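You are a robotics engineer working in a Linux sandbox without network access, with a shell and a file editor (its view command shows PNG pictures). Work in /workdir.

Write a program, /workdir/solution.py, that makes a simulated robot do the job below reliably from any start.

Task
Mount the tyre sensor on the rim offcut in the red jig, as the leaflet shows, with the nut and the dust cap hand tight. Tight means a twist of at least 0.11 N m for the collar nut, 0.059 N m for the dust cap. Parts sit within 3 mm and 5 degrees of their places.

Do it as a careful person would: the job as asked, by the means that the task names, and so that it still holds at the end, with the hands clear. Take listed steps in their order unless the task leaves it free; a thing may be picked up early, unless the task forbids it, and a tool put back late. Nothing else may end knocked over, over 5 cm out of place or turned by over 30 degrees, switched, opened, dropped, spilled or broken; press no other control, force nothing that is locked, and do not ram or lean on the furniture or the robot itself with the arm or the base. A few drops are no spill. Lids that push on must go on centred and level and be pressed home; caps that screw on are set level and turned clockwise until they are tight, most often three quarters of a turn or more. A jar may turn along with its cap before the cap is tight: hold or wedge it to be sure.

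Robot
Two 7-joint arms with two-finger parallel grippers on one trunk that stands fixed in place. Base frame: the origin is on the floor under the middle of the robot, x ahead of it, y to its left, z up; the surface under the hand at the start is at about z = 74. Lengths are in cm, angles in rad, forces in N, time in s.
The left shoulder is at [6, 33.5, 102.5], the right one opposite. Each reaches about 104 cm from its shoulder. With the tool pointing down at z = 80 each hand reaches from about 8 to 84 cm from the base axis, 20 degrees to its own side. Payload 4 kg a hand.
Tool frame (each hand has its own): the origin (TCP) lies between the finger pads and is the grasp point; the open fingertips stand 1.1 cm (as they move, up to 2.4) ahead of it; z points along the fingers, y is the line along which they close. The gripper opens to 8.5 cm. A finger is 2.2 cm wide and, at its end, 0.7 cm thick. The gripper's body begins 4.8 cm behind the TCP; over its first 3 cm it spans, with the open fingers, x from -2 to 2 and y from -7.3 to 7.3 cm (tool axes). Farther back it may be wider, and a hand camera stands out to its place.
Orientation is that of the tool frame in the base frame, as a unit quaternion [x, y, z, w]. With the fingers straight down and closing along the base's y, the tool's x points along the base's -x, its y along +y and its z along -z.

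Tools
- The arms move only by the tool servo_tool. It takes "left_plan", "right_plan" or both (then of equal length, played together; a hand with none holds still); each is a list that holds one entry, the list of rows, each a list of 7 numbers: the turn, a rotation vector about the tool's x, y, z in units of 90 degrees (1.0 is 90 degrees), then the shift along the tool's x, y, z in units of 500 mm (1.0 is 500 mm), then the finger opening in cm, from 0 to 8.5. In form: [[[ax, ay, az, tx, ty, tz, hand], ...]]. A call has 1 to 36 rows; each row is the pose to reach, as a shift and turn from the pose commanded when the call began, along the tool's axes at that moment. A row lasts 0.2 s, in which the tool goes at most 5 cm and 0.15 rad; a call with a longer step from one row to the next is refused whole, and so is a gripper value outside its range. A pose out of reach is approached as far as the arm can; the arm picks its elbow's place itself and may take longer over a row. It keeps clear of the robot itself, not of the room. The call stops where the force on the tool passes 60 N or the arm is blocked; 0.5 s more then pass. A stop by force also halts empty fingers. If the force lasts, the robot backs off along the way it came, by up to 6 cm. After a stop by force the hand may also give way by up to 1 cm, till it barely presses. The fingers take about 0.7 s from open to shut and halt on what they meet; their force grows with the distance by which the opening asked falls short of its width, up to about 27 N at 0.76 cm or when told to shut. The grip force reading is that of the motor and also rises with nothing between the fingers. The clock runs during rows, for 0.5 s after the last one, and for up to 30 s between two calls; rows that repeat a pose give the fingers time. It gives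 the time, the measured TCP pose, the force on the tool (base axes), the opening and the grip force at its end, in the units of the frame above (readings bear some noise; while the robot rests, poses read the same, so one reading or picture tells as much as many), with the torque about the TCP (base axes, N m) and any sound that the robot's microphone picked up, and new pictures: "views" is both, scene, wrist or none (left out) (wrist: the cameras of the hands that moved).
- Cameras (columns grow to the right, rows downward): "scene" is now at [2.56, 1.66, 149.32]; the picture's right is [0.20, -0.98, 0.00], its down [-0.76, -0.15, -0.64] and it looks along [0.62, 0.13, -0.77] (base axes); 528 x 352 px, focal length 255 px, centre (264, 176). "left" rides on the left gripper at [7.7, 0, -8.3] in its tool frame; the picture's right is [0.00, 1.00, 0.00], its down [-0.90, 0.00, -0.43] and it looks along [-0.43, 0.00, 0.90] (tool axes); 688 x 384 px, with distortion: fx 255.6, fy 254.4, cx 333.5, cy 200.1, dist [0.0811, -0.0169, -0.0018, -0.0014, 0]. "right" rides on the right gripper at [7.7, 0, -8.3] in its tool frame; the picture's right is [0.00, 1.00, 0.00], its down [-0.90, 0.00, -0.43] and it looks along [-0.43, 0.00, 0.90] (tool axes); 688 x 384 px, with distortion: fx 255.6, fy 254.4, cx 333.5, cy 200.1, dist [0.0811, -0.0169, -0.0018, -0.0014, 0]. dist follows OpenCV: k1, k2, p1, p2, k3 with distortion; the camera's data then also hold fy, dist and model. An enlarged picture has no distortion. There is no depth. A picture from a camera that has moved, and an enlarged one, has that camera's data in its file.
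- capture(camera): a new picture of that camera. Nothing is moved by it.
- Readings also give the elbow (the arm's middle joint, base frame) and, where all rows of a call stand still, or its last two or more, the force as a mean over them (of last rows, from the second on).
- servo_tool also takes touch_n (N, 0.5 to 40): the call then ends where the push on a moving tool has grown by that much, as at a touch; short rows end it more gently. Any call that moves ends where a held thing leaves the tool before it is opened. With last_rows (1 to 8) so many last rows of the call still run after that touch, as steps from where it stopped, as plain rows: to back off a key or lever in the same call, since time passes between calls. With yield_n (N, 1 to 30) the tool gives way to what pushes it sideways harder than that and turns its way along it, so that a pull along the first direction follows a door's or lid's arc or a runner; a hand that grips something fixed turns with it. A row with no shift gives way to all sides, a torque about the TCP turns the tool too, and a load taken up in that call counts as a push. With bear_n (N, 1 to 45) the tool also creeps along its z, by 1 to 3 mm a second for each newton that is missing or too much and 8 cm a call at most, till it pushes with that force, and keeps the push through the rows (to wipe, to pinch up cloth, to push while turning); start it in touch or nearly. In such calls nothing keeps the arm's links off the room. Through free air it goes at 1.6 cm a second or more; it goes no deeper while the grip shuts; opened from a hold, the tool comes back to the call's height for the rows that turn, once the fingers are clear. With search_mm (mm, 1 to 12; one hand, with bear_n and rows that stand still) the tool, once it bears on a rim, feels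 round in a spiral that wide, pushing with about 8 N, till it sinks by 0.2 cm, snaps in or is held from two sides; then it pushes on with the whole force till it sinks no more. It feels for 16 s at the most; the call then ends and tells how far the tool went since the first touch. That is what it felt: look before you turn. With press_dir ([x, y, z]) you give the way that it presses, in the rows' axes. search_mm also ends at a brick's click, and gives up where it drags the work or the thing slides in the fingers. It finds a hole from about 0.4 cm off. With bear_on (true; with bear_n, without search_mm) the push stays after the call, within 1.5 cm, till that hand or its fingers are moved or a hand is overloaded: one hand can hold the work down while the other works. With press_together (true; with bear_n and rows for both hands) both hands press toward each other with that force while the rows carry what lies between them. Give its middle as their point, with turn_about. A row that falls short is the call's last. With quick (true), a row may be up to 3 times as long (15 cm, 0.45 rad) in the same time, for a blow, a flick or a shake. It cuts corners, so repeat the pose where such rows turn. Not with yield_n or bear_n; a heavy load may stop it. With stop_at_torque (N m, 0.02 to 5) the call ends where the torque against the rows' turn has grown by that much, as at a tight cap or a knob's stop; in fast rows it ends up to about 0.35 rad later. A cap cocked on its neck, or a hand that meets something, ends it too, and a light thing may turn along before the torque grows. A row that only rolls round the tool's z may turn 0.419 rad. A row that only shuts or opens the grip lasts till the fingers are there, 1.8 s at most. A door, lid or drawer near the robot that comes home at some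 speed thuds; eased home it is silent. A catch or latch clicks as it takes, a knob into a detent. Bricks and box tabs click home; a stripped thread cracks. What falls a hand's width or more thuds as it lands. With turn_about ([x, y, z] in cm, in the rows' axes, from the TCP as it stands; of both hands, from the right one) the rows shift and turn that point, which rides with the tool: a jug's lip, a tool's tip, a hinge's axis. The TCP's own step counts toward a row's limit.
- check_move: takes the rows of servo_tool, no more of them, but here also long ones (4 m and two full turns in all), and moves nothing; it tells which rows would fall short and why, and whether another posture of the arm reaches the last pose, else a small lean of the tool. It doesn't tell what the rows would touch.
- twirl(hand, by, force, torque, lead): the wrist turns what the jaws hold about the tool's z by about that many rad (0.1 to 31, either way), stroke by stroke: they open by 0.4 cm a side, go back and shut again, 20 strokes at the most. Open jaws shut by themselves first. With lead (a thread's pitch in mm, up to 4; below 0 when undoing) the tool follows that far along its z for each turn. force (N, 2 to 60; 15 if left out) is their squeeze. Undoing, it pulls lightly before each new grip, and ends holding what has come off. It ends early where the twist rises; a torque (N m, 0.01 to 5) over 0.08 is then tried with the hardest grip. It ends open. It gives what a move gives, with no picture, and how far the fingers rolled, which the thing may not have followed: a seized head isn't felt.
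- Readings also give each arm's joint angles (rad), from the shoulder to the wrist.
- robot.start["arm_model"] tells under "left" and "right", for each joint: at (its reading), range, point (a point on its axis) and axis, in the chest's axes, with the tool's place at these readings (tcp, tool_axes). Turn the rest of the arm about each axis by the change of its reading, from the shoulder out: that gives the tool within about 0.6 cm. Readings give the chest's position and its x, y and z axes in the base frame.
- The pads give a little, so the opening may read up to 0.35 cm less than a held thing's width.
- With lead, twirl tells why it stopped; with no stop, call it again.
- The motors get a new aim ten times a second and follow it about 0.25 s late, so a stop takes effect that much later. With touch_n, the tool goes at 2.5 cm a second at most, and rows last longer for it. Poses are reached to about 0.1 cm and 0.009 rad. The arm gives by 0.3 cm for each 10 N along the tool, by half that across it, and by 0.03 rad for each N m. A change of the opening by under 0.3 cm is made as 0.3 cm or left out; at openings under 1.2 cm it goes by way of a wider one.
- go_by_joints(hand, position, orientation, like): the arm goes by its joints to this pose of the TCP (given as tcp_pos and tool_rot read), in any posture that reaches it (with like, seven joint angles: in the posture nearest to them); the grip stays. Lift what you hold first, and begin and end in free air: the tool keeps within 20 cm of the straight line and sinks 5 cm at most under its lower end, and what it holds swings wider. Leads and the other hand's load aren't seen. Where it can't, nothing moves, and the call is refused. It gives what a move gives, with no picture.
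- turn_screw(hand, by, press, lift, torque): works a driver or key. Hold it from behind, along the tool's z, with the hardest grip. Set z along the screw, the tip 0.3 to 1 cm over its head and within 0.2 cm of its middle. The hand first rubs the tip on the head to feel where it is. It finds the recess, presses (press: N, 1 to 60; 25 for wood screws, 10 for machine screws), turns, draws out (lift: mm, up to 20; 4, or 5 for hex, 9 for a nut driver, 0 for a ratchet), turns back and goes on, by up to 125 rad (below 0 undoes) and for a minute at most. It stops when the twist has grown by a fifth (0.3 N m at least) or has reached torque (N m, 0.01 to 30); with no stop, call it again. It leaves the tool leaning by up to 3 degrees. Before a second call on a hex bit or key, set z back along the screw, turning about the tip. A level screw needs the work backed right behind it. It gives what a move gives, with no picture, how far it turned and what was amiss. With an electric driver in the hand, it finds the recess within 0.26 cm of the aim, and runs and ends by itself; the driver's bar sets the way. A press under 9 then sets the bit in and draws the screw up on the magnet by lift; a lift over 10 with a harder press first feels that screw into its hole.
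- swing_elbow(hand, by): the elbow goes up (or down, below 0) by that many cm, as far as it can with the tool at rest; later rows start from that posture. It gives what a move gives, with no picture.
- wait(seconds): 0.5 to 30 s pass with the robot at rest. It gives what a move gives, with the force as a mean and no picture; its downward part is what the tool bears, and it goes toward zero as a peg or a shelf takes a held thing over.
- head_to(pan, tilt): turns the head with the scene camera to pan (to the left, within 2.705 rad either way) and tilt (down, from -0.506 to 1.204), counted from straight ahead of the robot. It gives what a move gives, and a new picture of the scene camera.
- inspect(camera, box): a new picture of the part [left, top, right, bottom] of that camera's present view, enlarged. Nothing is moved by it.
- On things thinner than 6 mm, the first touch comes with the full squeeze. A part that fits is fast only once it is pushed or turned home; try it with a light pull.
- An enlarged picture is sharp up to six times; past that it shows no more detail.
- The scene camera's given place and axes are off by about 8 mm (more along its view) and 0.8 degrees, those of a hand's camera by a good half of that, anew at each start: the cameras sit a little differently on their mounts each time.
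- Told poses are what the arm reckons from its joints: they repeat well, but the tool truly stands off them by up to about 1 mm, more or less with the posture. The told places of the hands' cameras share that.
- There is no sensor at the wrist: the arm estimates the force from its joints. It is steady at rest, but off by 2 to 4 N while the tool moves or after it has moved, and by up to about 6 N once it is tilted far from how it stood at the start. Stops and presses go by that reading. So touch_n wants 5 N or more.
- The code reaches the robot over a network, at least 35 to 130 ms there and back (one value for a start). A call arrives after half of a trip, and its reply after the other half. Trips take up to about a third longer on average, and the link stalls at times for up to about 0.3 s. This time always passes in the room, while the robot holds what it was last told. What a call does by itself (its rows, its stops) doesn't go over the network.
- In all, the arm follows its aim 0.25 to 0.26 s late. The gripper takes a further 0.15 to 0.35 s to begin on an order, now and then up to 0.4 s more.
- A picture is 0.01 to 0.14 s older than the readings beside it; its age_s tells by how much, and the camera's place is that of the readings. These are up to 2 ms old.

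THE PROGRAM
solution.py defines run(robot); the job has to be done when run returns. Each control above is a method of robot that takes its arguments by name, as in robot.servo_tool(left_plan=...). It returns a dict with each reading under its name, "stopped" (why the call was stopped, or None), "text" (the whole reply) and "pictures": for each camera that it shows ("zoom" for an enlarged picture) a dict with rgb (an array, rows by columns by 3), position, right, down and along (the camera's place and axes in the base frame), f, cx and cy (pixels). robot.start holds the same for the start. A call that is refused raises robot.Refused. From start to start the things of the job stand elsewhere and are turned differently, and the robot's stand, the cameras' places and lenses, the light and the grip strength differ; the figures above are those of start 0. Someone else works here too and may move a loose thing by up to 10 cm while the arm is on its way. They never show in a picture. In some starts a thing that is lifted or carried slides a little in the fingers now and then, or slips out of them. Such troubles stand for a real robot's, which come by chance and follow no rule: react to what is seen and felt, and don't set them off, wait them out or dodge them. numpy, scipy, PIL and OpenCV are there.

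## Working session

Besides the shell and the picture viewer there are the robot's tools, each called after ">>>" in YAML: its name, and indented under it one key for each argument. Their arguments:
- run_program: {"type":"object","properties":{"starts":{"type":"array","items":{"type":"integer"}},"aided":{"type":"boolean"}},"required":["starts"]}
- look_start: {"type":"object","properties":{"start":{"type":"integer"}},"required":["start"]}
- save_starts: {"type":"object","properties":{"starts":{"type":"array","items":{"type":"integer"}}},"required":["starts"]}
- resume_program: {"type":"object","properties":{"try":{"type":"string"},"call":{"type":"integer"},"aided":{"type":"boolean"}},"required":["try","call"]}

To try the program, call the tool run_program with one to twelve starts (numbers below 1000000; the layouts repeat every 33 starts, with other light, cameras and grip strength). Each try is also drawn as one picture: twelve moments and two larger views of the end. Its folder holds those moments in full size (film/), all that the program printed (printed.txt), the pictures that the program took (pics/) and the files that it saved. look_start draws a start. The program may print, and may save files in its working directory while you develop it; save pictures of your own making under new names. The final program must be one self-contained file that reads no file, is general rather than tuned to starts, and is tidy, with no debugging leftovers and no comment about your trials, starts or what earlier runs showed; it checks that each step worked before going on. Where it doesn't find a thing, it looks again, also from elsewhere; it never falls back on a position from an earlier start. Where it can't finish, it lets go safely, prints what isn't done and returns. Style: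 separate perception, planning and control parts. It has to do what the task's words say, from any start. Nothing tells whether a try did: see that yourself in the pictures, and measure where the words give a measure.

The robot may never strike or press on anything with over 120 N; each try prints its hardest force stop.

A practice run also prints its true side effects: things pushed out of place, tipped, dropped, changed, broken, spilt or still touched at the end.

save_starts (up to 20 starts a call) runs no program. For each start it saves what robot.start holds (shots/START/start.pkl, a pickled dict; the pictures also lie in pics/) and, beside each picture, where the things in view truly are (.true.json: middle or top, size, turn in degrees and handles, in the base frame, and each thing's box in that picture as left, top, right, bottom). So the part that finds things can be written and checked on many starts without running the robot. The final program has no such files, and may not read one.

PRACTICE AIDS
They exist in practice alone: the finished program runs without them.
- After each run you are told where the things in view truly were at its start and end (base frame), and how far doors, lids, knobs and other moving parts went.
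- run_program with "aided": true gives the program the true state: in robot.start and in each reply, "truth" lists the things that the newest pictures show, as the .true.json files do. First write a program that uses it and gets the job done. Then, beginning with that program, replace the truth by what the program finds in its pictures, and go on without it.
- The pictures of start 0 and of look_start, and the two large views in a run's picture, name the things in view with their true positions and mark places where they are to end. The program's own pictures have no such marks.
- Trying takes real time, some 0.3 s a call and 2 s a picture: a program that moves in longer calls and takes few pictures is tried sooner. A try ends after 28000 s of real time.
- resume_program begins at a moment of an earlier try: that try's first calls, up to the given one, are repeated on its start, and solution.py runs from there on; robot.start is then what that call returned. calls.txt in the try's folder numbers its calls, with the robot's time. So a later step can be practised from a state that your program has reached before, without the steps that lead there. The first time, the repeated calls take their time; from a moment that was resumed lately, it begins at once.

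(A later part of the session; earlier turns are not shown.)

```bash
cd /workdir; cat src/60_job.py src/70_run.py
```

```text
# ======================================================================================
# Looking: moves the hand's camera about and keeps the scene up to date.
# ======================================================================================

TILES = [(u, v, u + 268, v + 150) for v in (0, 126) for u in (0, 210, 420)]
SEARCH = [(0, 0), (1, 0), (-1, 0), (0, 1), (0, -1), (0.8, 0.8), (-0.8, -0.8), (0.8, -0.8), (-0.8, 0.8)]


class Scout:
    def __init__(self, arm, eye, planner):
        self.arm, self.eye, self.planner, self.scene = arm, eye, planner, planner.scene

    def travel(self, goal):
        """Up to a height that clears everything, across, and down to the goal."""
        height = self.scene.level + self.scene.TRAVEL
        way = [raised(p, height - p[2, 3]) for p in (self.arm.aim, goal) if p[2, 3] < height - 0.2]
        self.arm.move(*way, goal, settle=True)

    def overviews(self):
        """Views of the whole board, from one station after another."""
        for station in self.planner.stations(self.eye.mount):
            self.travel(station)
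            view = self.eye.whole()
            if self.eye.balance(view):
                self.scene.add_board(blue_ground(view, self.scene.level))
                yield view

    def get_bearings(self):
        """Find the jig, learn the camera's mount and the board's height from it, and note where the parts lie."""
        scene = self.scene
        for whole in self.overviews():
            found = sightings(whole, JIG, scene.level, scene.in_work_area)
            if found and found[0][0] > SEEN:
                tiles = [self.eye.zoom(box) for box in TILES]
                if self.calibrate(found[0][1]):
                    break
        else:
            raise Trouble("the jig is nowhere to be seen")
        scene.board = None
        scene.add_board(blue_ground(whole, scene.level))
        clutter = pegs_and_holders(whole, scene.level)
        scene.clutter = clutter[scene.beyond_board(clutter) < -1.0]
        for part in (RIM, SENSOR, GROMMET, NUT, CAP):
            found = self.candidates(part, whole, tiles, part.flat_tilts[:1])
            log("survey", part.name, [(round(s, 2), p[:3, 3]) for s, p in found[:3]])  #DBG
            if found:
                scene.loose[part] = found[0][1]

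    def calibrate(self, guess):
        """View the jig from all round to fit the camera's mount; tells whether that worked."""
        middle, views, places = apply(guess, (0, 0, 2.5)), [], []
        self.arm.opening = 5.0
        for roll, pitch in ((0.0, 0.45), (-1.3, 0.2), (-2.4, -0.3), (1.3, 0.0), (2.4, -0.35)):
            self.travel(self.planner.around(middle, roll, pitch))
            view = self.eye.look(np.vstack([apply(guess, JIG.shape.corners), apply(self.arm.pose, (0, 0, 2))]), 1.5)
            found = sightings(view, JIG, self.scene.level, near(middle, 2.4))
            log("calib view", [round(s, 2) for s, _ in found])  #DBG
            if found and found[0][0] > SEEN:
                views.append(view)
                places.append(facing_front([view], found[0][1]))
        if len(views) < 4:
            return False
        score, jig = self.eye.calibrate(views, places)
        log("calibrated", round(score, 2), six_of(inverse(self.eye.told_mount) @ self.eye.mount), six_of(jig))  #DBG
        self.scene.jig, self.scene.level = jig, jig[2, 3]
        return score > SEEN

    # ---- Loose parts ----

    def candidates(self, part, whole, tiles, tilts):
        scene = self.scene
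        others = scene.bodies(but=(part,))
        found = [item for view in (tiles if part.small else [whole])
                 for item in sightings(view, part, scene.level, scene.in_work_area, tilts, others)]
        return [item for item in best_first(found) if item[0] > SEEN]

    def close_look(self, part, middle, radius):
        """The pose of a loose part whose middle is within this radius of a point, or None if it isn't there."""
        scene, views = self.scene, []
        floors = scene.floors(middle)
        for aside in (-6.0, 6.0):
            self.travel(self.planner.overhead(self.eye.mount, middle, 25.5, aside))
            views.append(self.eye.look([(*middle[:2], floor) for floor in floors], radius + 0.8 * part.radius))
        return resting_pose(views, part, floors, near(middle, radius), scene.bodies(but=(part,)))

    def spots(self, part):
        """Where to look, and how far around: where the part was last, then wherever the board shows its like."""
        scene = self.scene
        if part in scene.loose:
            yield apply(scene.loose.pop(part), part.middle), 2.4
        for count, whole in enumerate(self.overviews()):
            tiles = [self.eye.zoom(box) for box in TILES] if part.small else []
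            for score, guess in self.candidates(part, whole, tiles, part.flat_tilts)[:2]:
                log("candidate", part.name, round(score, 2), six_of(guess))  #DBG
                yield apply(guess, part.middle), 2.4
            if count % 3 == 0:
                yield scene.jig[:3, 3], 9.0

    def find(self, part):
        for middle, radius in self.spots(part):
            place = self.close_look(part, middle, radius)
            if place is not None and radius > 3:
                place = self.close_look(part, apply(place, part.middle), 2.4)
            if place is not None:
                self.scene.loose[part] = place
                if len(self.scene.floors(place[:3, 3])) > 1:
                    self.track_jig([(part.shape, place)])
                return place
        raise Trouble(f"the {part.name} is nowhere to be seen")

    # ---- The jig ----

    def track_jig(self, others=()):
        """Fit the jig, with all that sits on it, to a view from here; tells whether it is still about there."""
        scene, thing = self.scene, assembly(self.scene.seated)
        view = self.eye.look(apply(scene.jig, thing.shape.corners), 0.5)
        score, jig = refine([view], thing, scene.jig, (0.2, 0.2, 0.01, 0, 0, 0.02), others, reaches=(12, 6, 3))
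        log("  jig", round(score, 2), six_of(inverse(scene.jig) @ jig))  #DBG
        if score > SEEN + 0.1:
            scene.jig = raised(jig, scene.level - jig[2, 3])
        return score > SEEN + 0.1

    def find_jig(self):
        """Look for the jig where it was, and failing that all over the board."""
        scene, thing = self.scene, assembly(self.scene.seated)
        for whole in self.overviews():
            found = sightings(whole, thing, scene.level, scene.in_work_area)
            log("find jig", [(round(s, 2), six_of(p)) for s, p in found[:1]])  #DBG
            if found and found[0][0] > SEEN - 0.1:
                place = found[0][1] if RIM in scene.seated else facing_front([whole], found[0][1])
                scene.jig = upright((*place[:2, 3], scene.level), heading(place))
                self.travel(self.planner.around(apply(scene.jig, (0, 0, 3.0)), 0.0, 0.3))
                if self.track_jig():
                    return
        raise Trouble("the jig is nowhere to be seen")

    def view_jig(self):
        """Views of the jig and of the stem from two sides, with the jig's pose fitted to them."""
        scene = self.scene
        for _ in range(2):
            wide, close = [], []
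            for roll in (-0.9, 0.9):
                self.travel(self.planner.around(apply(scene.jig, (0, 0, 5.0)), roll, 0.0, 11.5))
                wide.append(self.eye.look(apply(scene.jig, JIG.shape.corners), 0.3))
                close.append(self.eye.look(apply(scene.jig, [(0, 0, 4.5), (0, 0, 9.7)]), 1.2))
            score, jig = refine_widely(wide, JIG, scene.jig, (0.1, 0.1, 0.01, 0, 0, 0.02), scene.bodies(but=(JIG,)))
            log("  inspect jig", round(score, 2), six_of(inverse(scene.jig) @ jig))  #DBG
            if score > SEEN - 0.15 * (RIM in scene.seated):
                scene.jig = raised(jig, scene.level - jig[2, 3])
                return wide, close
            self.find_jig()
        raise Trouble("the jig can't be made out")

    def inspect_jig(self, part):
        """Measure how this part, the sensor and the rim sit on the jig; tells whether the part shows there."""
        scene, scores = self.scene, {}
        wide, close = self.view_jig()
        for member, inner in reversed(scene.seated.items()):
            if member is part or not member.small:
                spread = (0.1, 0.1, 0.15 if member is part else 0.01, 0.02, 0.02, 0.5 if member is NUT else 0.01)
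                scores[member], place = refine_widely(wide if member is RIM else wide + close, member,
                                                      scene.jig @ inner, spread, scene.bodies(but=(member,)))
                if scores[member] > SEEN:
                    scene.seated[member] = inverse(scene.jig) @ place
                log("  check", member.name, round(scores[member], 2), six_of(inverse(scene.jig) @ place))  #DBG
        return scores[part] > SEEN + 0.1


# ======================================================================================
# Handling: takes, carries, sets down and tightens.
# ======================================================================================


@dataclass
class Load:
    """What the fingers hold."""

    part: Part
    grip: Grip
    held: np.ndarray  # its pose in the tool frame


class Handler:
    def __init__(self, scout):
        self.scout, self.arm, self.eye = scout, scout.arm, scout.eye
        self.planner, self.scene = scout.planner, scout.scene
        self.load = None

    def lower(self, tool, force=7.0):
        """Feel down to a pose; gives the height left to go. A stop with nothing in the way is tried again."""
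        for _ in range(3):
            before = self.arm.pose[2, 3]
            if self.arm.feel(tool, force) or before - self.arm.pose[2, 3] < 0.1 or self.arm.force[2] > force:
                break
        log("  lowered", round(self.arm.pose[2, 3] - tool[2, 3], 2), self.arm.force)  #DBG
        return self.arm.pose[2, 3] - tool[2, 3]

    def take_hold(self, tool, grip, name):
        """From just above, bring the open fingers down round a thing and shut them on it."""
        if self.lower(tool) > 0.2:
            raise Trouble(f"the fingers met something on the way to the {name}")
        self.arm.grip(grip.shut)
        log("  gripped", self.arm.width, six_of(inverse(tool) @ self.arm.pose), self.arm.force)  #DBG
        if abs(self.arm.width - grip.width) > 0.3:
            raise Trouble(f"the fingers did not close on the {name}")

    def let_go(self, opening):
        self.load = None
        self.arm.grip(opening)
        self.arm.move(raised(self.arm.aim, 3.0), step=1.0)

    def slide_jig(self, goal):
        arm, scene = self.arm, self.scene
        grip, grasp = self.planner.sliding(goal)
        log("slide jig", six_of(inverse(scene.jig) @ goal), grip, arm.reach.coordinates(scene.jig @ grasp))  #DBG
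        arm.opening = grip.opening
        self.scout.travel(raised(scene.jig @ grasp, 3.0))
        if self.scout.track_jig():
            self.take_hold(scene.jig @ grasp, grip, JIG.name)
            arm.feel(goal @ grasp, 25.0, step=0.25)
            scene.jig = upright((*(arm.pose @ inverse(grasp))[:2, 3], scene.level), heading(goal))
            self.let_go(grip.opening)
        if not self.scout.track_jig():
            self.scout.find_jig()

    def pick_up(self, part):
        arm, place = self.arm, self.scene.loose[part]
        grip, grasp = self.planner.taking(part, place)
        log("taking", part.name, part.grips.index(grip), six_of(place), arm.reach.coordinates(place @ grasp))  #DBG
        arm.opening = grip.opening
        self.scout.travel(raised(place @ grasp, 4.0 if part is SENSOR else 3.0))
        view = self.eye.look(apply(place, part.shape.corners), 0.8)
        score, seen = refine([view], part, place, (0.15, 0.15, 0.01, 0, 0, 0.03), self.scene.bodies(but=(part,)),
                             reaches=(12, 6, 3))
        log("  pre-grasp", round(score, 2), six_of(inverse(place) @ seen))  #DBG
        if score < SEEN:
            raise Trouble(f"the {part.name} is no longer where it was")
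        self.take_hold(seen @ grasp, grip, part.name)
        held = inverse(arm.pose) @ seen
        self.load = Load(part, grip, shift(y=-apply(held, grip.point)[1]) @ held)
        del self.scene.loose[part]
        arm.move(raised(arm.aim, 2.5), step=0.5)

    def sight_load(self):
        """Measure anew how the part lies in the fingers."""
        load = self.load
        view = self.eye.look(apply(self.arm.pose @ load.held, load.part.shape.corners), 0.7)
        score, held = held_pose(view, load.part, load.grip, load.held)
        if score > SEEN:
            load.held = held
        elif self.arm.width < load.grip.width / 3:
            raise Dropped(f"the {load.part.name} is not in the fingers")

    def sight_jig(self):
        return self.scout.track_jig([(self.load.part.shape, self.arm.pose @ self.load.held)])

    def bring_over(self, inner):
        """Hold the part just over the jig, to go to this pose in its frame; tells whether the jig is still there."""
        arm, scene, load = self.arm, self.scene, self.load
        part = load.part

        def hover():
            return raised(scene.jig @ inner @ inverse(load.held), part.entry + 0.5 - part.seat)

        height = max(scene.level + scene.TRAVEL, hover()[2, 3] + 1.5)
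        lookout = raised(hover(), height - hover()[2, 3])
        if part is RIM:
            lookout = lookout @ shift(y=11.0 * np.sign((arm.reach.shoulder - lookout[:3, 3]) @ lookout[:3, 1]))
        self.scout.travel(lookout)
        self.sight_load()
        if not self.sight_jig():
            return False
        if part is RIM:
            self.scout.travel(raised(hover(), height - hover()[2, 3]))
        for _ in range(3):
            before = hover()
            arm.move(raised(before, 1.0), before, step=1.5, settle=True)
            self.sight_load()
            if part is not RIM and not self.sight_jig():
                return False
            if distance(before, hover()) < 0.1:
                break
        arm.move(hover(), settle=True)
        return True

    def work_in(self, goal, reach):
        """Lower the part till it rests, and where it catches try again around there; gives the height left to go."""
        arm = self.arm
        for count, (along, across) in enumerate(SEARCH):
            aim = shift(*reach * (along * np.cross(Z, goal[:3, 1]) + across * goal[:3, 1])) @ goal
            if count:
                arm.move(raised(arm.aim, 0.5), raised(aim, arm.aim[2, 3] + 0.5 - aim[2, 3]), step=0.3, settle=True)
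            left = self.lower(raised(aim, -0.5)) - 0.5
            log("  part above its seat by", round(left, 2), (arm.pose - goal)[:2, 3])  #DBG
            if left < 0.25:
                break
        return left

    def set_on_jig(self):
        """Put what the fingers hold into its place; tells whether it could be let go there."""
        scene, load = self.scene, self.load
        part = load.part
        for reach in (0.1, 0.17, 0.1, 0.3):
            plan = self.planner.placing(part, load.grip, load.held)
            if plan is None:
                break
            log("placing", part.name, round(plan[0], 2), self.arm.reach.coordinates(plan[1] @ inverse(load.held)))  #DBG
            inner = inverse(scene.jig) @ plan[1]
            if not self.bring_over(inner):
                self.scout.find_jig()
                continue
            goal = scene.jig @ inner @ inverse(load.held)
            left = self.work_in(goal, reach)
            if left < 0.25 or part.small and left < part.entry - part.seat - 0.5:
                scene.seated[part] = inner
                self.let_go(load.grip.opening)
                return True
            self.arm.move(raised(self.arm.aim, part.entry + 0.5 - part.seat - left), step=0.5)
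        return False

    def put_down(self):
        """Lay what the fingers hold on a bare spot of the board."""
        load = self.load
        plan = self.planner.parking(load.part, load.grip, load.held)
        if plan is None:
            raise Trouble(f"there is nowhere to put the {load.part.name} down")
        target = plan[1]
        log("parking", load.part.name, six_of(target), self.arm.reach.coordinates(target @ inverse(load.held)))  #DBG
        self.scout.travel(raised(target @ inverse(load.held), 2.5))
        self.sight_load()
        self.arm.move(raised(target @ inverse(load.held), 1.5), step=1.0, settle=True)
        self.lower(raised(target @ inverse(load.held), -1.0))
        self.scene.loose[load.part] = target
        self.let_go(load.grip.opening)

    def tighten(self, part):
        arm, scene, thread, grip = self.arm, self.scene, THREADS[part], part.grips[0]
        axis = scene.seat(part)[:3, 3]
        height = max(scene.seated[part][2, 3], thread.home)

        def tool(roll=0.0):
            return shift(*axis[:2], scene.level + height) @ grasp_on(grip, arm.reach.easy_yaw(axis) + roll, 0.0)

        arm.opening = grip.opening
        self.scout.travel(raised(tool(), 2.0))
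        if self.lower(tool()) > 0.2:
            raise Trouble(f"the fingers met something on the way to the {part.name}")
        for _ in range(6):
            tight = arm.twirl(4 * np.pi, thread)
            log("  twirl", arm.stopped, six_of(inverse(tool()) @ arm.pose)[:3])  #DBG
            height = thread.home if tight else max(height - thread.lead / 5, thread.home)
            arm.move(tool(), settle=True)
            if tight:
                break
        else:
            raise Trouble(f"the {part.name} does not get tight")
        arm.grip(0.0)
        widths = [arm.width]
        for roll in np.arange(0.2, thread.snug + 0.1, 0.2):
            arm.move(tool(-roll))
            widths.append(arm.width)
            if arm.width > min(widths) + 0.1:
                break
        log("  snug", widths)  #DBG
        scene.seated[part][2, 3] = thread.home
        self.let_go(grip.opening)


# ======================================================================================
# The job.
# ======================================================================================


class Job:
    TRIES = 8

    def __init__(self, robot):
        self.robot = robot
        self.arm = Arm(robot, "left")
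        self.eye = Eye(robot, self.arm)
        self.scene = Scene(TABLE + BOARD_THICKNESS)
        self.planner = Planner(self.arm.reach, self.scene)
        self.scout = Scout(self.arm, self.eye, self.planner)
        self.handler = Handler(self.scout)
        self.drawn = np.zeros(3)  # how far the jig has been slid to get it within reach

    def make_room(self):
        """The left arm does the work, so the right one goes aside."""
        right = Arm(self.robot, "right")
        start = right.aim
        right.play([shift(-1.6 * k, -3.4 * k, 0.4 * k) @ start @ turn(Z, 0.1 * k) for k in range(1, 6)])
        return True

    def survey(self):
        with contextlib.suppress(Trouble):
            self.arm.unfold(next(self.planner.stations(self.eye.mount)))
        self.scout.get_bearings()
        return True

    def slide_jig(self, goal):
        before = self.scene.jig
        self.handler.slide_jig(goal)
        if distance(self.scene.jig, goal) < distance(before, goal):
            self.drawn += (self.scene.jig - before)[:3, 3]

    def mount(self, part):
        """One try at getting a part into its place and making it fast; tells whether it is."""
        scene, handler = self.scene, self.handler
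        goal = self.planner.within_reach()
        if goal is not None:
            self.slide_jig(goal)
            return False
        if part in scene.seated:
            scene.loose[part] = scene.jig @ scene.seated.pop(part)
        place = self.scout.find(part)
        if scene.in_place(part, place):
            scene.seated[part] = inverse(scene.jig) @ scene.loose.pop(part)
        else:
            handler.pick_up(part)
            if lean(place) >= FALLEN or not handler.set_on_jig():
                handler.put_down()
                return False
        if part in THREADS:
            handler.tighten(part)
        if not (self.scout.inspect_jig(part) and scene.in_place(part, scene.jig @ scene.seated[part])):
            raise Trouble(f"the {part.name} does not sit in its place")
        if part in THREADS and scene.seated[part][2, 3] > THREADS[part].home + 0.25:
            raise Trouble(f"the {part.name} is not screwed home")
        return True

    def put_jig_back(self):
        if np.linalg.norm(self.drawn) > 4.0:
            self.slide_jig(shift(*-self.drawn) @ self.scene.jig)
        return np.linalg.norm(self.drawn) <= 4.0

    def free_hand(self, trouble):
        """After a step went wrong: lay down what is still held, open the fingers and lift them clear."""
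        arm, handler = self.arm, self.handler
        if handler.load and not isinstance(trouble, Dropped):
            with contextlib.suppress(Trouble):
                handler.put_down()
        if handler.load:
            self.scene.loose[handler.load.part] = arm.pose @ handler.load.held
        with contextlib.suppress(Trouble):
            handler.let_go(arm.width + 1.0)

    def persist(self, step):
        """Do a step till it tells that it is done; gives what stood in its way if it never does."""
        trouble = "it took too many tries"
        for _ in range(self.TRIES):
            try:
                if step():
                    return None
            except Trouble as mishap:
                log("TROUBLE", mishap, self.arm.width, self.arm.pose[:3, 3])  #DBG
                trouble = str(mishap)
                self.free_hand(mishap)
        return trouble

    def do(self):
        steps = {"move the right arm aside": self.make_room, "find the jig": self.survey}
        for part in ORDER:
            steps[f"{'tighten' if part in THREADS else 'fit'} the {part.name}"] = functools.partial(self.mount, part)
        steps["put the jig back"] = self.put_jig_back
        steps = self.remaining(steps)  #DBG
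        for done, step in enumerate(steps.values()):
            trouble = self.persist(step)
            log("STEP", list(steps)[done], trouble)  #DBG
            if trouble:
                print(f"Stopped, as {trouble}. Not done: {', '.join(list(steps)[done:])}.")
                break
        with contextlib.suppress(Trouble):
            self.scout.travel(raised(self.arm.aim, 8.0))


def run(robot):
    Job(robot).do()
```

```bash
cd /workdir; cat dev/run_dev.py dev/h.py dev/drops.py dev/lg.sh dev/show.py dev/q1.py; echo ------; cat dev/p1.py dev/p2.py; ls runs | tail -20
```

```text
import json as _json
STATE=None
_t=[0.0,0]
def log(*items):
    np.set_printoptions(precision=3, suppress=True, linewidth=200)
    with open("log.txt", "a") as out:
        print(f"{_t[1]:3d}", *items, file=out)
class Counting:
    def __init__(s,r): s._r=r; s.start=r.start; s.Refused=r.Refused
    def __getattr__(s,name):
        f=getattr(s._r,name)
        def call(**k):
            _t[1]+=1; r=f(**k)
            t=r.get('text','')
            for line in t.splitlines():
                if any(w in line for w in ('sound','thud','crack','click','out of reach','slid','left the','blocked')): log('   !!',line[:200])
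            for cam,p in r.get('pictures',{}).items():
                with open('pics.txt','a') as o: print(_t[1],cam,p['position'],p['f'],file=o)
            return r
        return call
PARTS={p.name:p for p in ORDER}
def dump(job,part):
    sc=job.scene
    d=dict(call=_t[1],step=ORDER.index(part),drawn=job.drawn.tolist(),mount=job.eye.mount.tolist(),told=job.eye.told_mount.tolist(),chroma=[float(x) for x in job.eye.board_chroma],level=float(sc.level),board=sc.board.points[sc.board.vertices].tolist(),clutter=np.round(sc.clutter,2).tolist(),jig=sc.jig.tolist(),
      loose={p.name:v.tolist() for p,v in sc.loose.items()},seated={p.name:v.tolist() for p,v in sc.seated.items()},opening=float(job.arm.opening))
    with open('state.jsonl','a') as o: print(_json.dumps(d),file=o)
    log('CHECKPOINT')
def restore(job,d):
    sc=job.scene; A=np.array; _t[1]=d['call']
    job.eye.mount=A(d['mount']); job.eye.told_mount=A(d['told']); job.eye.board_chroma=A(d['chroma'],np.float32); sc.level=d['level']; sc.add_board(A(d['board'])); sc.clutter=A(d['clutter']); sc.jig=A(d['jig'])
    sc.loose={PARTS[k]:A(v) for k,v in d['loose'].items()}; sc.seated={PARTS[k]:A(v) for k,v in d['seated'].items()}; job.arm.opening=d['opening']; job.drawn=A(d.get('drawn',[0.,0,0])); d.setdefault('step',len(d['seated']))
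_mount=Job.mount
def _mount2(self,part):
    dump(self,part); return _mount(self,part)
Job.mount=_mount2
def _remaining(self,steps):
    if not STATE: return steps
    n=2+STATE['step']
    return dict(list(steps.items())[n:])
Job.remaining=_remaining
def make_job(robot):
    robot=Counting(robot)
    if STATE:
        if 'left' not in robot.start.get('pictures',{}):
            robot.start=dict(robot.start); robot.start['pictures']={'left':robot.capture(camera='left')['pictures']['left']}
    job=Job(robot)
    if STATE: restore(job,STATE)
    return job
def run(robot):
    make_job(robot).do()
# offline harness: restore a Job from a checkpoint
import glob,json,os,sys,time,pickle
import numpy as np, cv2
np.set_printoptions(precision=2,suppress=True,linewidth=200)
for f in sorted(glob.glob('/workdir/src/[0-6]*.py'))+['/workdir/dev/run_dev.py']: exec(open(f).read())
def log(*a): print(*a)
def picture(f):
    p=json.load(open(f[:-4]+'.json')); p['rgb']=cv2.imread(f)[...,::-1].copy(); return p
class FakeRobot:
    def __init__(s,n): s.start=pickle.load(open(f'/workdir/shots/{n%33}/start.pkl','rb'))
def states(run): return [json.loads(l) for l in open(f'/workdir/runs/{run}/state.jsonl')]
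def job_at(run,k):
    job=Job(FakeRobot(int(run.split('start')[1]))); restore(job,states(run)[k]); return job
def tile(ims,cols,out='/workdir/pics/m.png'):
    h=max(i.shape[0] for i in ims); w=max(i.shape[1] for i in ims)
    M=np.zeros((h*((len(ims)+cols-1)//cols),w*cols,3),np.uint8)
    for k,i in enumerate(ims): M[k//cols*h:k//cols*h+i.shape[0],k%cols*w:k%cols*w+i.shape[1]]=i
    cv2.imwrite(out,M)
def draw(sights,scale=1.0,gamma=0.7):
    view=sights[0].view
    im=np.clip(255*(view.rgb[...,::-1]/255.)**gamma,0,255).astype(np.uint8)
    im=cv2.resize(im,None,fx=scale,fy=scale,interpolation=cv2.INTER_CUBIC)
    for t in sights:
        for p in t.visible()[1]: cv2.circle(im,tuple(int(round(16*((a+.5)*scale-.5))) for a in p),12,(0,255,255),-1,cv2.LINE_AA,4)
    return im
def pic_file(run,call):
    calls=[int(l.split()[0]) for l in open(f'/workdir/runs/{run}/pics.txt') if l.split()[0].isdigit()]
    fs=[f for f in sorted(glob.glob(f'/workdir/runs/{run}/pics/*.png'),key=lambda f:int(os.path.basename(f).split('_')[0])) if not os.path.basename(f).startswith('000')]
    fs=fs[len(fs)-len(calls):]
    return fs[calls.index(call)]
def job_before(run,call):
    st=states(run); k=max(i for i,d in enumerate(st) if d['call']<=call); return job_at(run,k)
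def view_at(run,call,job,opening=3.0): return View(picture(pic_file(run,call)),job.eye,opening)
# practice only: lets each part fall once near the jig
_dropped=set()
_bring=Handler.bring_over
def _bring2(self,inner):
    load=self.load; part=load.part; arm=self.arm
    if part in _dropped or part.name not in DROP: return _bring(self,inner)
    _dropped.add(part)
    rng=np.random.default_rng(int(abs(self.scene.jig[0,3])*1000)+ORDER.index(part)+SEED)
    r=rng.choice([0.1,0.6,2.0,4.0]); a=rng.uniform(0,6.28); h=rng.uniform(0.7,4.5)
    t=shift(r*np.cos(a),r*np.sin(a),part.entry+h+(1.0 if not part.small else 0)-part.seat)@self.scene.jig@inner@inverse(load.held)@turn(Y,rng.normal()*0.12)
    log('DROP',part.name,r,round(a,1),round(h,1))
    self.scout.travel(raised(t,3)); arm.move(t); arm.grip(load.grip.opening+1)
    raise Dropped('practice drop')
Handler.bring_over=_bring2
#!/bin/bash
# brief log
grep -vE "held |slack|lowered|calib|survey|CHECKPOINT|inspect jig|  jig |check sensor|pre-grasp" /workdir/runs/$1/log.txt | cut -c1-${2:-170}
exec(open('/workdir/dev/h.py').read())
ims=[];run=None;sc=0.7;cols=3
for a in sys.argv[1:]:
    if a.startswith('-s'): sc=float(a[2:])
    elif a.startswith('-c'): cols=int(a[2:])
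    elif 'start' in a: run=a
    else:
        im=cv2.imread(pic_file(run,int(a))); im=np.clip(255*(im/255.)**0.7,0,255).astype(np.uint8); im=cv2.resize(im,None,fx=sc,fy=sc,interpolation=cv2.INTER_AREA)
        cv2.putText(im,run+' '+a,(3,12),0,0.4,(0,255,255)); ims.append(im)
if os.path.exists('/workdir/pics/m.png'): os.remove('/workdir/pics/m.png')
tile(ims,cols)
exec(open('/workdir/dev/h.py').read())
run='038_start9'; job=job_before(run,59); vs=[view_at(run,c,job,8.0) for c in (59,61)]
pl=raised(nudge(np.array([53.492,20.007,0.758,-0.027,2.223,2.206])),job.scene.level)
s,pl=refine(vs,SENSOR,pl,(0.2,0.2,0.2,0.05,0.05,0.05)); print(s,six_of(pl))
ims=[]
for v in vs:
    t=Sight(v,SENSOR.shape,pl,(v.hand,)); im=cv2.resize(np.clip(255*(v.rgb[...,::-1]/255.)**0.6,0,255).astype(np.uint8),None,fx=2,fy=2,interpolation=cv2.INTER_CUBIC)
    c,px,n=t.visible(); sh=t.shrink(2.5); f=v.field(sh); sp=np.rint((px+.5)/sh-.5).astype(int)
    val=(f[sp[:,1],sp[:,0]]*(n[:,0]-1j*n[:,1])**2).real
    for p,a in zip(px,val): cv2.circle(im,tuple(int(round(16*((q+.5)*2-.5))) for q in p),24,(0,255,0) if a>.5 else (0,0,255),-1,cv2.LINE_AA,4)
    m=((px.min(0)+px.max(0))).astype(float); ims.append(cv2.getRectSubPix(im,(620,540),tuple(m)))
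tile(ims,2)
------
exec(open('/workdir/dev/h.py').read())
for run in ('033_start5','033_start12','033_start2'):
    done=set()
    for k,d in enumerate(states(run)):
        job=job_at(run,k); part=ORDER[len(d['seated'])]
        if part in done or part not in job.scene.loose: continue
        done.add(part)
        pl=job.scene.loose[part]; z={SENSOR:0,GROMMET:.82,RIM:.82,NUT:.45,CAP:0}[part]
        pl=upright((*pl[:2,3],job.scene.level+z),heading(pl)); t=time.time()
        grip,grasp=job.planner.taking(part,pl)
        c=job.planner.placing(part,grip,inverse(grasp))
        print(run,part.name,part.grips.index(grip),job.arm.reach.coordinates(pl@grasp),c and round(c[0],2),round(time.time()-t,1))
exec(open('/workdir/dev/h.py').read())
rng=np.random.default_rng(int(sys.argv[1]))
for k,part in zip((0,1,3,4,5),ORDER):
  for tilt in part.flat_tilts:
    for rep in range(2):
        job=job_at('033_start5',k); sc=job.scene; sc.loose.pop(part,None)
        spots=np.c_[rng.uniform(52,80,999),rng.uniform(-12,38,999),np.full(999,sc.level)]; spot=spots[sc.bare_room(part)(spots)>part.radius*0.7+1][0]
        pl=part.tidied(upright(spot,rng.uniform(0,6.28))@part.resting(tilt)); t=time.time(); out=[]
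        for step in range(4):
            try: grip,grasp=job.planner.taking(part,pl)
            except Trouble as e: out.append('FAIL'); break
            c=job.planner.placing(part,grip,inverse(grasp))
            out.append(f'g{part.grips.index(grip)} lean{np.pi-lean(pl@grasp):.2f}')
            if c: out.append(f'placed {c[0]:.1f}'); break
            c=job.planner.parking(part,grip,inverse(grasp)); pl=part.tidied(c[1]); out.append(f'-> {lean(pl):.2f} lean{np.pi-lean(c[1]@grasp):.2f} {pl[:2,3]}')
        print(part.name,round(lean(tilt),2),spot[:2],out,round(time.time()-t,1),flush=True)
032_start12
033_start0
033_start10
033_start11
033_start12
033_start13
033_start2
033_start3
033_start4
033_start5
033_start7
033_start8
033_start9
034_start5
035_start15
035_start9
036_start5
037_start5
038_start3
038_start9
```

```bash
cd /workdir; dev/lg.sh 038_start3 170 | cut -c1-200 | head -150
```

```text
  1 STEP move the right arm aside None
 21 STEP find the jig None
 26   flat sensor [(185, 0.77, array([64.943, 33.884,  0.051, -0.006, -0.008,  1.561]))]
 26 taking sensor 0 [64.911 33.879 75.192  0.     0.     1.561] [64.911 33.879 78.941  0.    -0.     1.561]
 31   gripped 1.48 [-0.017 -0.025 -0.029 -0.001  0.001  0.003] [-1.1 -1.   2. ]
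 32 placing sensor 0.11 [64.733  4.364 80.719 -0.001  0.002  1.416]
 32 DROP sensor 2.0 0.9 4.3
 35 TROUBLE practice drop 3.77 [66.    5.93 87.34]
 41   flat sensor []
 41   leaning sensor []
 43 candidate sensor 0.53 [73.614 -0.61  76.019  1.44  -0.773 -0.751]
 47   flat sensor [(88, 0.56, array([73.156,  0.033,  2.043,  1.627, -0.86 , -0.509]))]
 47   leaning sensor [(197, 0.76, array([73.003,  0.004,  2.599,  1.588, -1.052, -0.338])), (196, 0.76, array([73.003,  0.005,  2.599,  1.588, -1.052, -0.337]))]
 48 taking sensor 1 [73.003  0.004 77.741  1.588 -1.052 -0.338] [72.047 -0.235 78.855 -0.425  0.057  3.722]
 52   gripped 6.71 [ 0.021  0.051  0.049  0.    -0.002  0.002] [-2.7  0.  -0.1]
 53 parking sensor [58.    15.4   75.892  0.     2.221  2.221] [57.999 15.886 77.25   0.631 -0.001  1.569]
 66   flat sensor [(182, 0.73, array([57.859, 15.295,  0.661, -0.01 , -2.186, -2.238]))]
 67 taking sensor 1 [57.859 15.295 75.803 -0.01  -2.186 -2.238] [57.862 18.102 76.993 -0.847  0.006  1.581]
 72   gripped 6.71 [ 0.089 -0.06  -0.078  0.007  0.003 -0.001] [-0.2  0.9  5.4]
 73 parking sensor [56.5   19.    75.142  0.     0.    -1.047] [57.582 19.61  77.978 -0.342  0.608  3.663]
 86   flat sensor [(222, 0.76, array([56.614, 19.044,  0.003,  0.001, -0.004,  2.079]))]
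 86 taking sensor 0 [56.611 19.03  75.144  0.     0.     2.079] [56.611 19.03  78.893  0.     0.     2.079]
 90   gripped 1.43 [ 0.057  0.03  -0.018  0.001  0.002  0.004] [-1.7  1.2  1.4]
 91 placing sensor 0.11 [64.683  4.262 80.708 -0.002 -0.001  1.414]
100   part above its seat by 0.0 [ 0.045 -0.026]
108 STEP fit the sensor None
112   flat grommet [(179, 0.85, array([73.013, -2.114,  0.777,  0.015,  0.028,  0.   ]))]
113 taking grommet 0 [73.023 -2.119 75.919  0.     0.     0.   ] [72.587 -1.683 78.032 -0.212 -0.212  2.357]
117   gripped 1.87 [-0.017 -0.052  0.029 -0.     0.004 -0.   ] [-1.3 -1.3  0.2]
118 placing grommet 0.98 [64.825  4.944 82.222 -0.301  0.046  1.418]
118 DROP grommet 0.6 3.6 3.5
121 TROUBLE practice drop 4.29 [64.32  4.68 89.7 ]
127   flat grommet [(0, 0.0, array([63.594,  1.615, -0.951,  0.   ,  0.   ,  0.   ]))]
127   leaning grommet [(24, 0.52, array([65.541,  5.235,  3.129,  1.075,  0.948,  1.194])), (23, 0.54, array([66.378,  5.392,  2.064,  1.179, -1.399, -1.288]))]
128 TROUBLE there is no way to take the grommet 5.28 [58.89  0.14 89.94]
134   flat grommet [(0, 0.0, array([65.619,  7.002, -0.671,  0.   ,  0.   ,  0.   ]))]
134   leaning grommet [(11, 0.48, array([64.875,  4.375,  5.983,  1.379, -1.999, -0.968])), (0, 0.0, array([65.619,  7.002, -0.671,  0.   ,  0.   ,  0.   ]))]
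142 candidate grommet 0.93 [58.82   5.091 75.515 -3.141 -0.    -0.   ]
146   flat grommet [(182, 0.85, array([58.888,  5.084,  0.016, -0.003, -0.007, -0.   ]))]
147 taking grommet 1 [58.886  5.085 75.157  0.     0.    -0.   ] [58.886  5.085 77.936  0.     0.     2.88 ]
151   gripped 1.25 [-0.017 -0.007 -0.003  0.     0.     0.001] [-0.7  0.6  0. ]
152 placing grommet 0.86 [64.772  4.363 82.924  0.    -0.     2.465]
160   part above its seat by -0.13 [0.043 0.039]
168   check grommet 0.76 [ 0.036 -0.011  5.083 -0.002 -0.002  1.309]
168 STEP fit the grommet None
172   flat rim [(352, 0.94, array([75.358, 35.886,  0.915,  0.005,  0.009, -1.576]))]
172 taking rim 0 [75.361 35.877 76.056 -0.    -0.    -1.576] [75.771 35.875 77.803  0.    -0.     1.566]
177   gripped 5.56 [ 0.011 -0.03  -0.024 -0.001 -0.004  0.   ] [-2.5  0.8  0. ]
178 placing rim 0.11 [65.088  4.226 82.163  0.004  0.001  1.418]
178 DROP rim 2.0 0.2 1.5
181 TROUBLE practice drop 8.53 [67.07  4.67 88.43]
187   flat rim [(149, 0.75, array([64.82 ,  4.553,  1.602, -0.184,  0.217, -1.714]))]
188 TROUBLE there is no way to take the rim 8.53 [61.77  0.38 89.87]
194   flat rim [(155, 0.75, array([64.723,  4.036,  1.538, -0.187,  0.228, -1.712]))]
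195 TROUBLE there is no way to take the rim 8.53 [60.13  0.31 89.86]
201   flat rim [(142, 0.73, array([64.747,  4.691,  1.937, -0.304,  0.395, -1.684]))]
202 TROUBLE there is no way to take the rim 8.53 [60.   -0.12 89.93]
208   flat rim [(151, 0.75, array([64.716,  4.047,  1.556, -0.194,  0.236, -1.71 ]))]
209 TROUBLE there is no way to take the rim 8.53 [60.28  0.4  89.92]
215   flat rim [(156, 0.78, array([64.774,  4.692,  1.535, -0.234,  0.306, -1.699]))]
216 TROUBLE there is no way to take the rim 8.53 [60.04 -0.15 89.86]
222   flat rim [(133, 0.72, array([64.716,  4.692,  2.026, -0.339,  0.418, -1.682]))]
223 TROUBLE there is no way to take the rim 8.53 [60.19  0.43 89.88]
229   flat rim [(139, 0.73, array([64.708,  4.698,  2.19 , -0.35 ,  0.435, -1.676]))]
230 TROUBLE there is no way to take the rim 8.53 [60.28  0.42 89.91]
232 STEP fit the rim there is no way to take the rim
```

```bash
cd /workdir; grep -hE "close|flat |found|stereo" runs/033_start{0,2,5,7,10,13}/log.txt | cut -c1-120 | head -50; grep -l "left the" runs/*/log.txt; grep -B3 "left the" runs/033*/log.txt | cut -c1-220
```

```text
 26   stereo sensor 0.0 0.81 577 226 [60.049 28.968  0.006 -0.002 -0.013  1.566]
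 26   stereo sensor 1.57 -0.04 622 -289 [56.809 28.927 -1.332  1.179  1.226  1.187]
 53   stereo grommet 0.0 0.87 423 192 [67.954 -7.063  0.858 -0.005 -0.005  0.   ]
 53   stereo grommet 3.14 0.89 271 128 [67.956 -7.061  1.087  3.132 -0.001 -0.021]
 80   stereo rim 0.0 0.95 692 369 [70.515 30.903  0.913  0.005  0.003 -1.573]
 80   stereo rim -1.57 0.63 629 131 [73.493 30.957  3.937 -1.276 -1.24   1.196]
 80   stereo rim -2.82 0.72 524 160 [70.728 30.888  2.733 -2.108 -2.101  0.245]
 26   stereo sensor 0.0 0.85 578 248 [59.993 29.106  0.045 -0.004 -0.01   1.572]
 26   stereo sensor 1.57 0.25 424 -72 [58.642 29.047 -2.612  1.153  1.25   1.133]
 55   stereo grommet 0.0 0.86 423 186 [68.001 -6.891  0.879 -0.006 -0.007  0.001]
 55   stereo grommet 3.14 0.91 271 132 [68.003 -6.889  1.111  3.133 -0.001 -0.02 ]
 87   stereo rim 0.0 0.95 697 372 [70.458 31.081  0.878 -0.    -0.    -1.569]
 87   stereo rim -1.57 0.48 642 36 [74.279 31.354  1.594 -1.328 -1.222  1.091]
 87   stereo rim -2.82 0.89 534 250 [70.477 31.076  1.243 -2.139 -2.142  0.18 ]
114   stereo collar nut 0.0 0.84 525 222 [ 63.012 -13.915   0.47   -0.005  -0.005  -0.001]
114   stereo collar nut 1.71 0.2 462 -99 [ 63.325 -14.811   0.517   0.303  -2.235  -1.984]
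114   stereo collar nut 3.14 0.54 347 42 [ 63.022 -13.927   0.773   2.842   1.259  -0.061]
158   stereo dust cap 0.0 0.86 308 137 [56.2    3.09   0.045 -0.003 -0.006  0.   ]
158   stereo dust cap 1.57 0.28 278 -39 [57.137  2.986  0.934  1.193 -1.331 -1.263]
158   stereo dust cap 3.14 0.67 292 72 [56.191  3.095  1.449  3.138  0.     0.009]
 26   stereo sensor 0.0 0.79 578 215 [65.057 33.957  0.013 -0.018 -0.008  1.565]
 26   stereo sensor 1.57 0.16 404 -104 [68.501 35.668  5.256  1.169 -1.191 -1.22 ]
 54   stereo grommet 0.0 0.87 420 190 [73.006 -2.009  0.803 -0.001  0.001  0.001]
 54   stereo grommet 3.14 0.88 269 125 [73.006 -2.004  1.051  3.118  0.    -0.003]
 58 TROUBLE the fingers did not close on the grommet 1.36 [72.54 -1.52 78.07]
 64   stereo grommet 0.0 0.87 422 192 [72.99  -1.988  0.836 -0.005 -0.007  0.001]
 64   stereo grommet 3.14 0.89 268 125 [72.987 -1.992  1.073 -3.128  0.001  0.003]
 91   stereo rim 0.0 0.94 682 358 [75.486 36.009  0.848  0.001  0.003 -1.574]
 91   stereo rim -1.57 0.5 628 48 [78.981 35.733  3.819 -1.284 -1.282  1.158]
 91   stereo rim -2.82 0.88 503 233 [75.509 36.011  1.286 -2.138 -2.129  0.198]
136   stereo collar nut 0.0 0.84 523 219 [68.007 -9.031  0.493 -0.007 -0.     0.013]
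136   stereo collar nut 1.71 0.22 457 -91 [68.146 -9.986  0.799  0.094 -2.338 -1.986]
136   stereo collar nut 3.14 0.54 349 42 [68.033 -9.034  0.83   2.814  1.326 -0.064]
180   stereo dust cap 0.0 0.79 308 114 [52.747 -0.632  0.005  0.003 -0.018  0.001]
180   stereo dust cap 1.57 0.33 305 -27 [52.198 -0.255  1.143  1.502  0.676  0.651]
180   stereo dust cap 3.14 0.6 292 51 [52.725 -0.642  1.411 -3.132 -0.001 -0.021]
 26   stereo sensor 0.0 0.83 578 236 [60.085 29.091  0.022 -0.005 -0.012  1.572]
 26   stereo sensor 1.57 0.3 421 -49 [58.688 29.031 -2.434  1.169  1.23   1.176]
 53   stereo grommet 0.0 0.8 423 162 [68.032 -6.922  0.826 -0.003 -0.003  0.001]
 53   stereo grommet 3.14 0.82 269 109 [68.027 -6.928  1.085  3.139 -0.     0.015]
 57 TROUBLE the fingers did not close on the grommet 1.32 [67.61 -6.55 78.11]
 63   stereo grommet 0.0 0.79 423 156 [68.025 -6.877  0.82  -0.009 -0.008  0.   ]
 63   stereo grommet 3.14 0.81 270 106 [68.02  -6.878  1.07   3.137 -0.     0.014]
 89   stereo rim 0.0 0.95 698 372 [70.54  31.077  0.794 -0.004  0.003 -1.568]
 89   stereo rim -1.57 0.44 615 11 [73.528 30.738  4.952 -1.245 -1.231  1.205]
 89   stereo rim -2.82 0.72 540 164 [70.754 31.103  2.562 -2.112 -2.111  0.254]
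120   stereo collar nut 0.0 0.76 527 182 [ 63.065 -13.923   0.409   0.011   0.008  -0.032]
120   stereo collar nut 1.71 0.18 482 -118 [ 63.392 -14.818   0.479   0.279  -2.223  -1.953]
120   stereo collar nut 3.14 0.55 346 44 [ 63.077 -13.921   0.623   2.832   1.229  -0.055]
165   stereo dust cap 0.0 0.89 309 144 [58.063 17.763  0.018 -0.004  0.003 -0.   ]
runs/033_start0/log.txt
runs/033_start10/log.txt
runs/033_start0/log.txt- 89     held 0.75 0.75 [-0.001  0.008  0.001] [-0.005  0.     0.006]
runs/033_start0/log.txt- 89     held 0.83 0.79 [-0.068  0.031  0.17 ] [-0.006 -0.007  0.002]
runs/033_start0/log.txt- 90   jig 0.69 [ 0.026 -0.037 -0.003  0.     0.     0.001]
runs/033_start0/log.txt: 91    !! stopped in row 5 (left hand): the held thing left the tool; the commanded pose is now the measured one
runs/033_start0/log.txt: 91       slack 5 [ 0.061 -0.056  0.018  0.005  0.002  0.004] [-1.  -0.1 -0.6] stopped in row 5 (left hand): the held thing left the tool; the comman
runs/033_start0/log.txt: 91 TROUBLE stopped in row 5 (left hand): the held thing left the tool; the commanded pose is now the measured one 4.52 [71.87 14.71 89.55]
--
runs/033_start10/log.txt-117   pre-grasp 0.89 [0.006 0.003 0.002 0.    0.    0.003] [ 59.067 -14.805  78.198  -0.188  -0.067   1.915]
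runs/033_start10/log.txt-118   lowered -0.07 [1.4 0.  0.2]
runs/033_start10/log.txt-119   gripped 1.4 [ 0.027 -0.     0.055  0.006 -0.001 -0.001] [ 0.7 -0.5 -1.1]
runs/033_start10/log.txt:120    !! stopped in row 5 (left hand): the held thing left the tool; the commanded pose is now the measured one
runs/033_start10/log.txt:120       slack 5 [ 0.006 -0.04  -0.067  0.007 -0.001 -0.002] [ 0.8 -0.9 -1.4] stopped in row 5 (left hand): the held thing left the tool; the comman
runs/033_start10/log.txt:120 TROUBLE stopped in row 5 (left hand): the held thing left the tool; the commanded pose is now the measured one 0.0 [ 59.11 -14.8   80.74]
```

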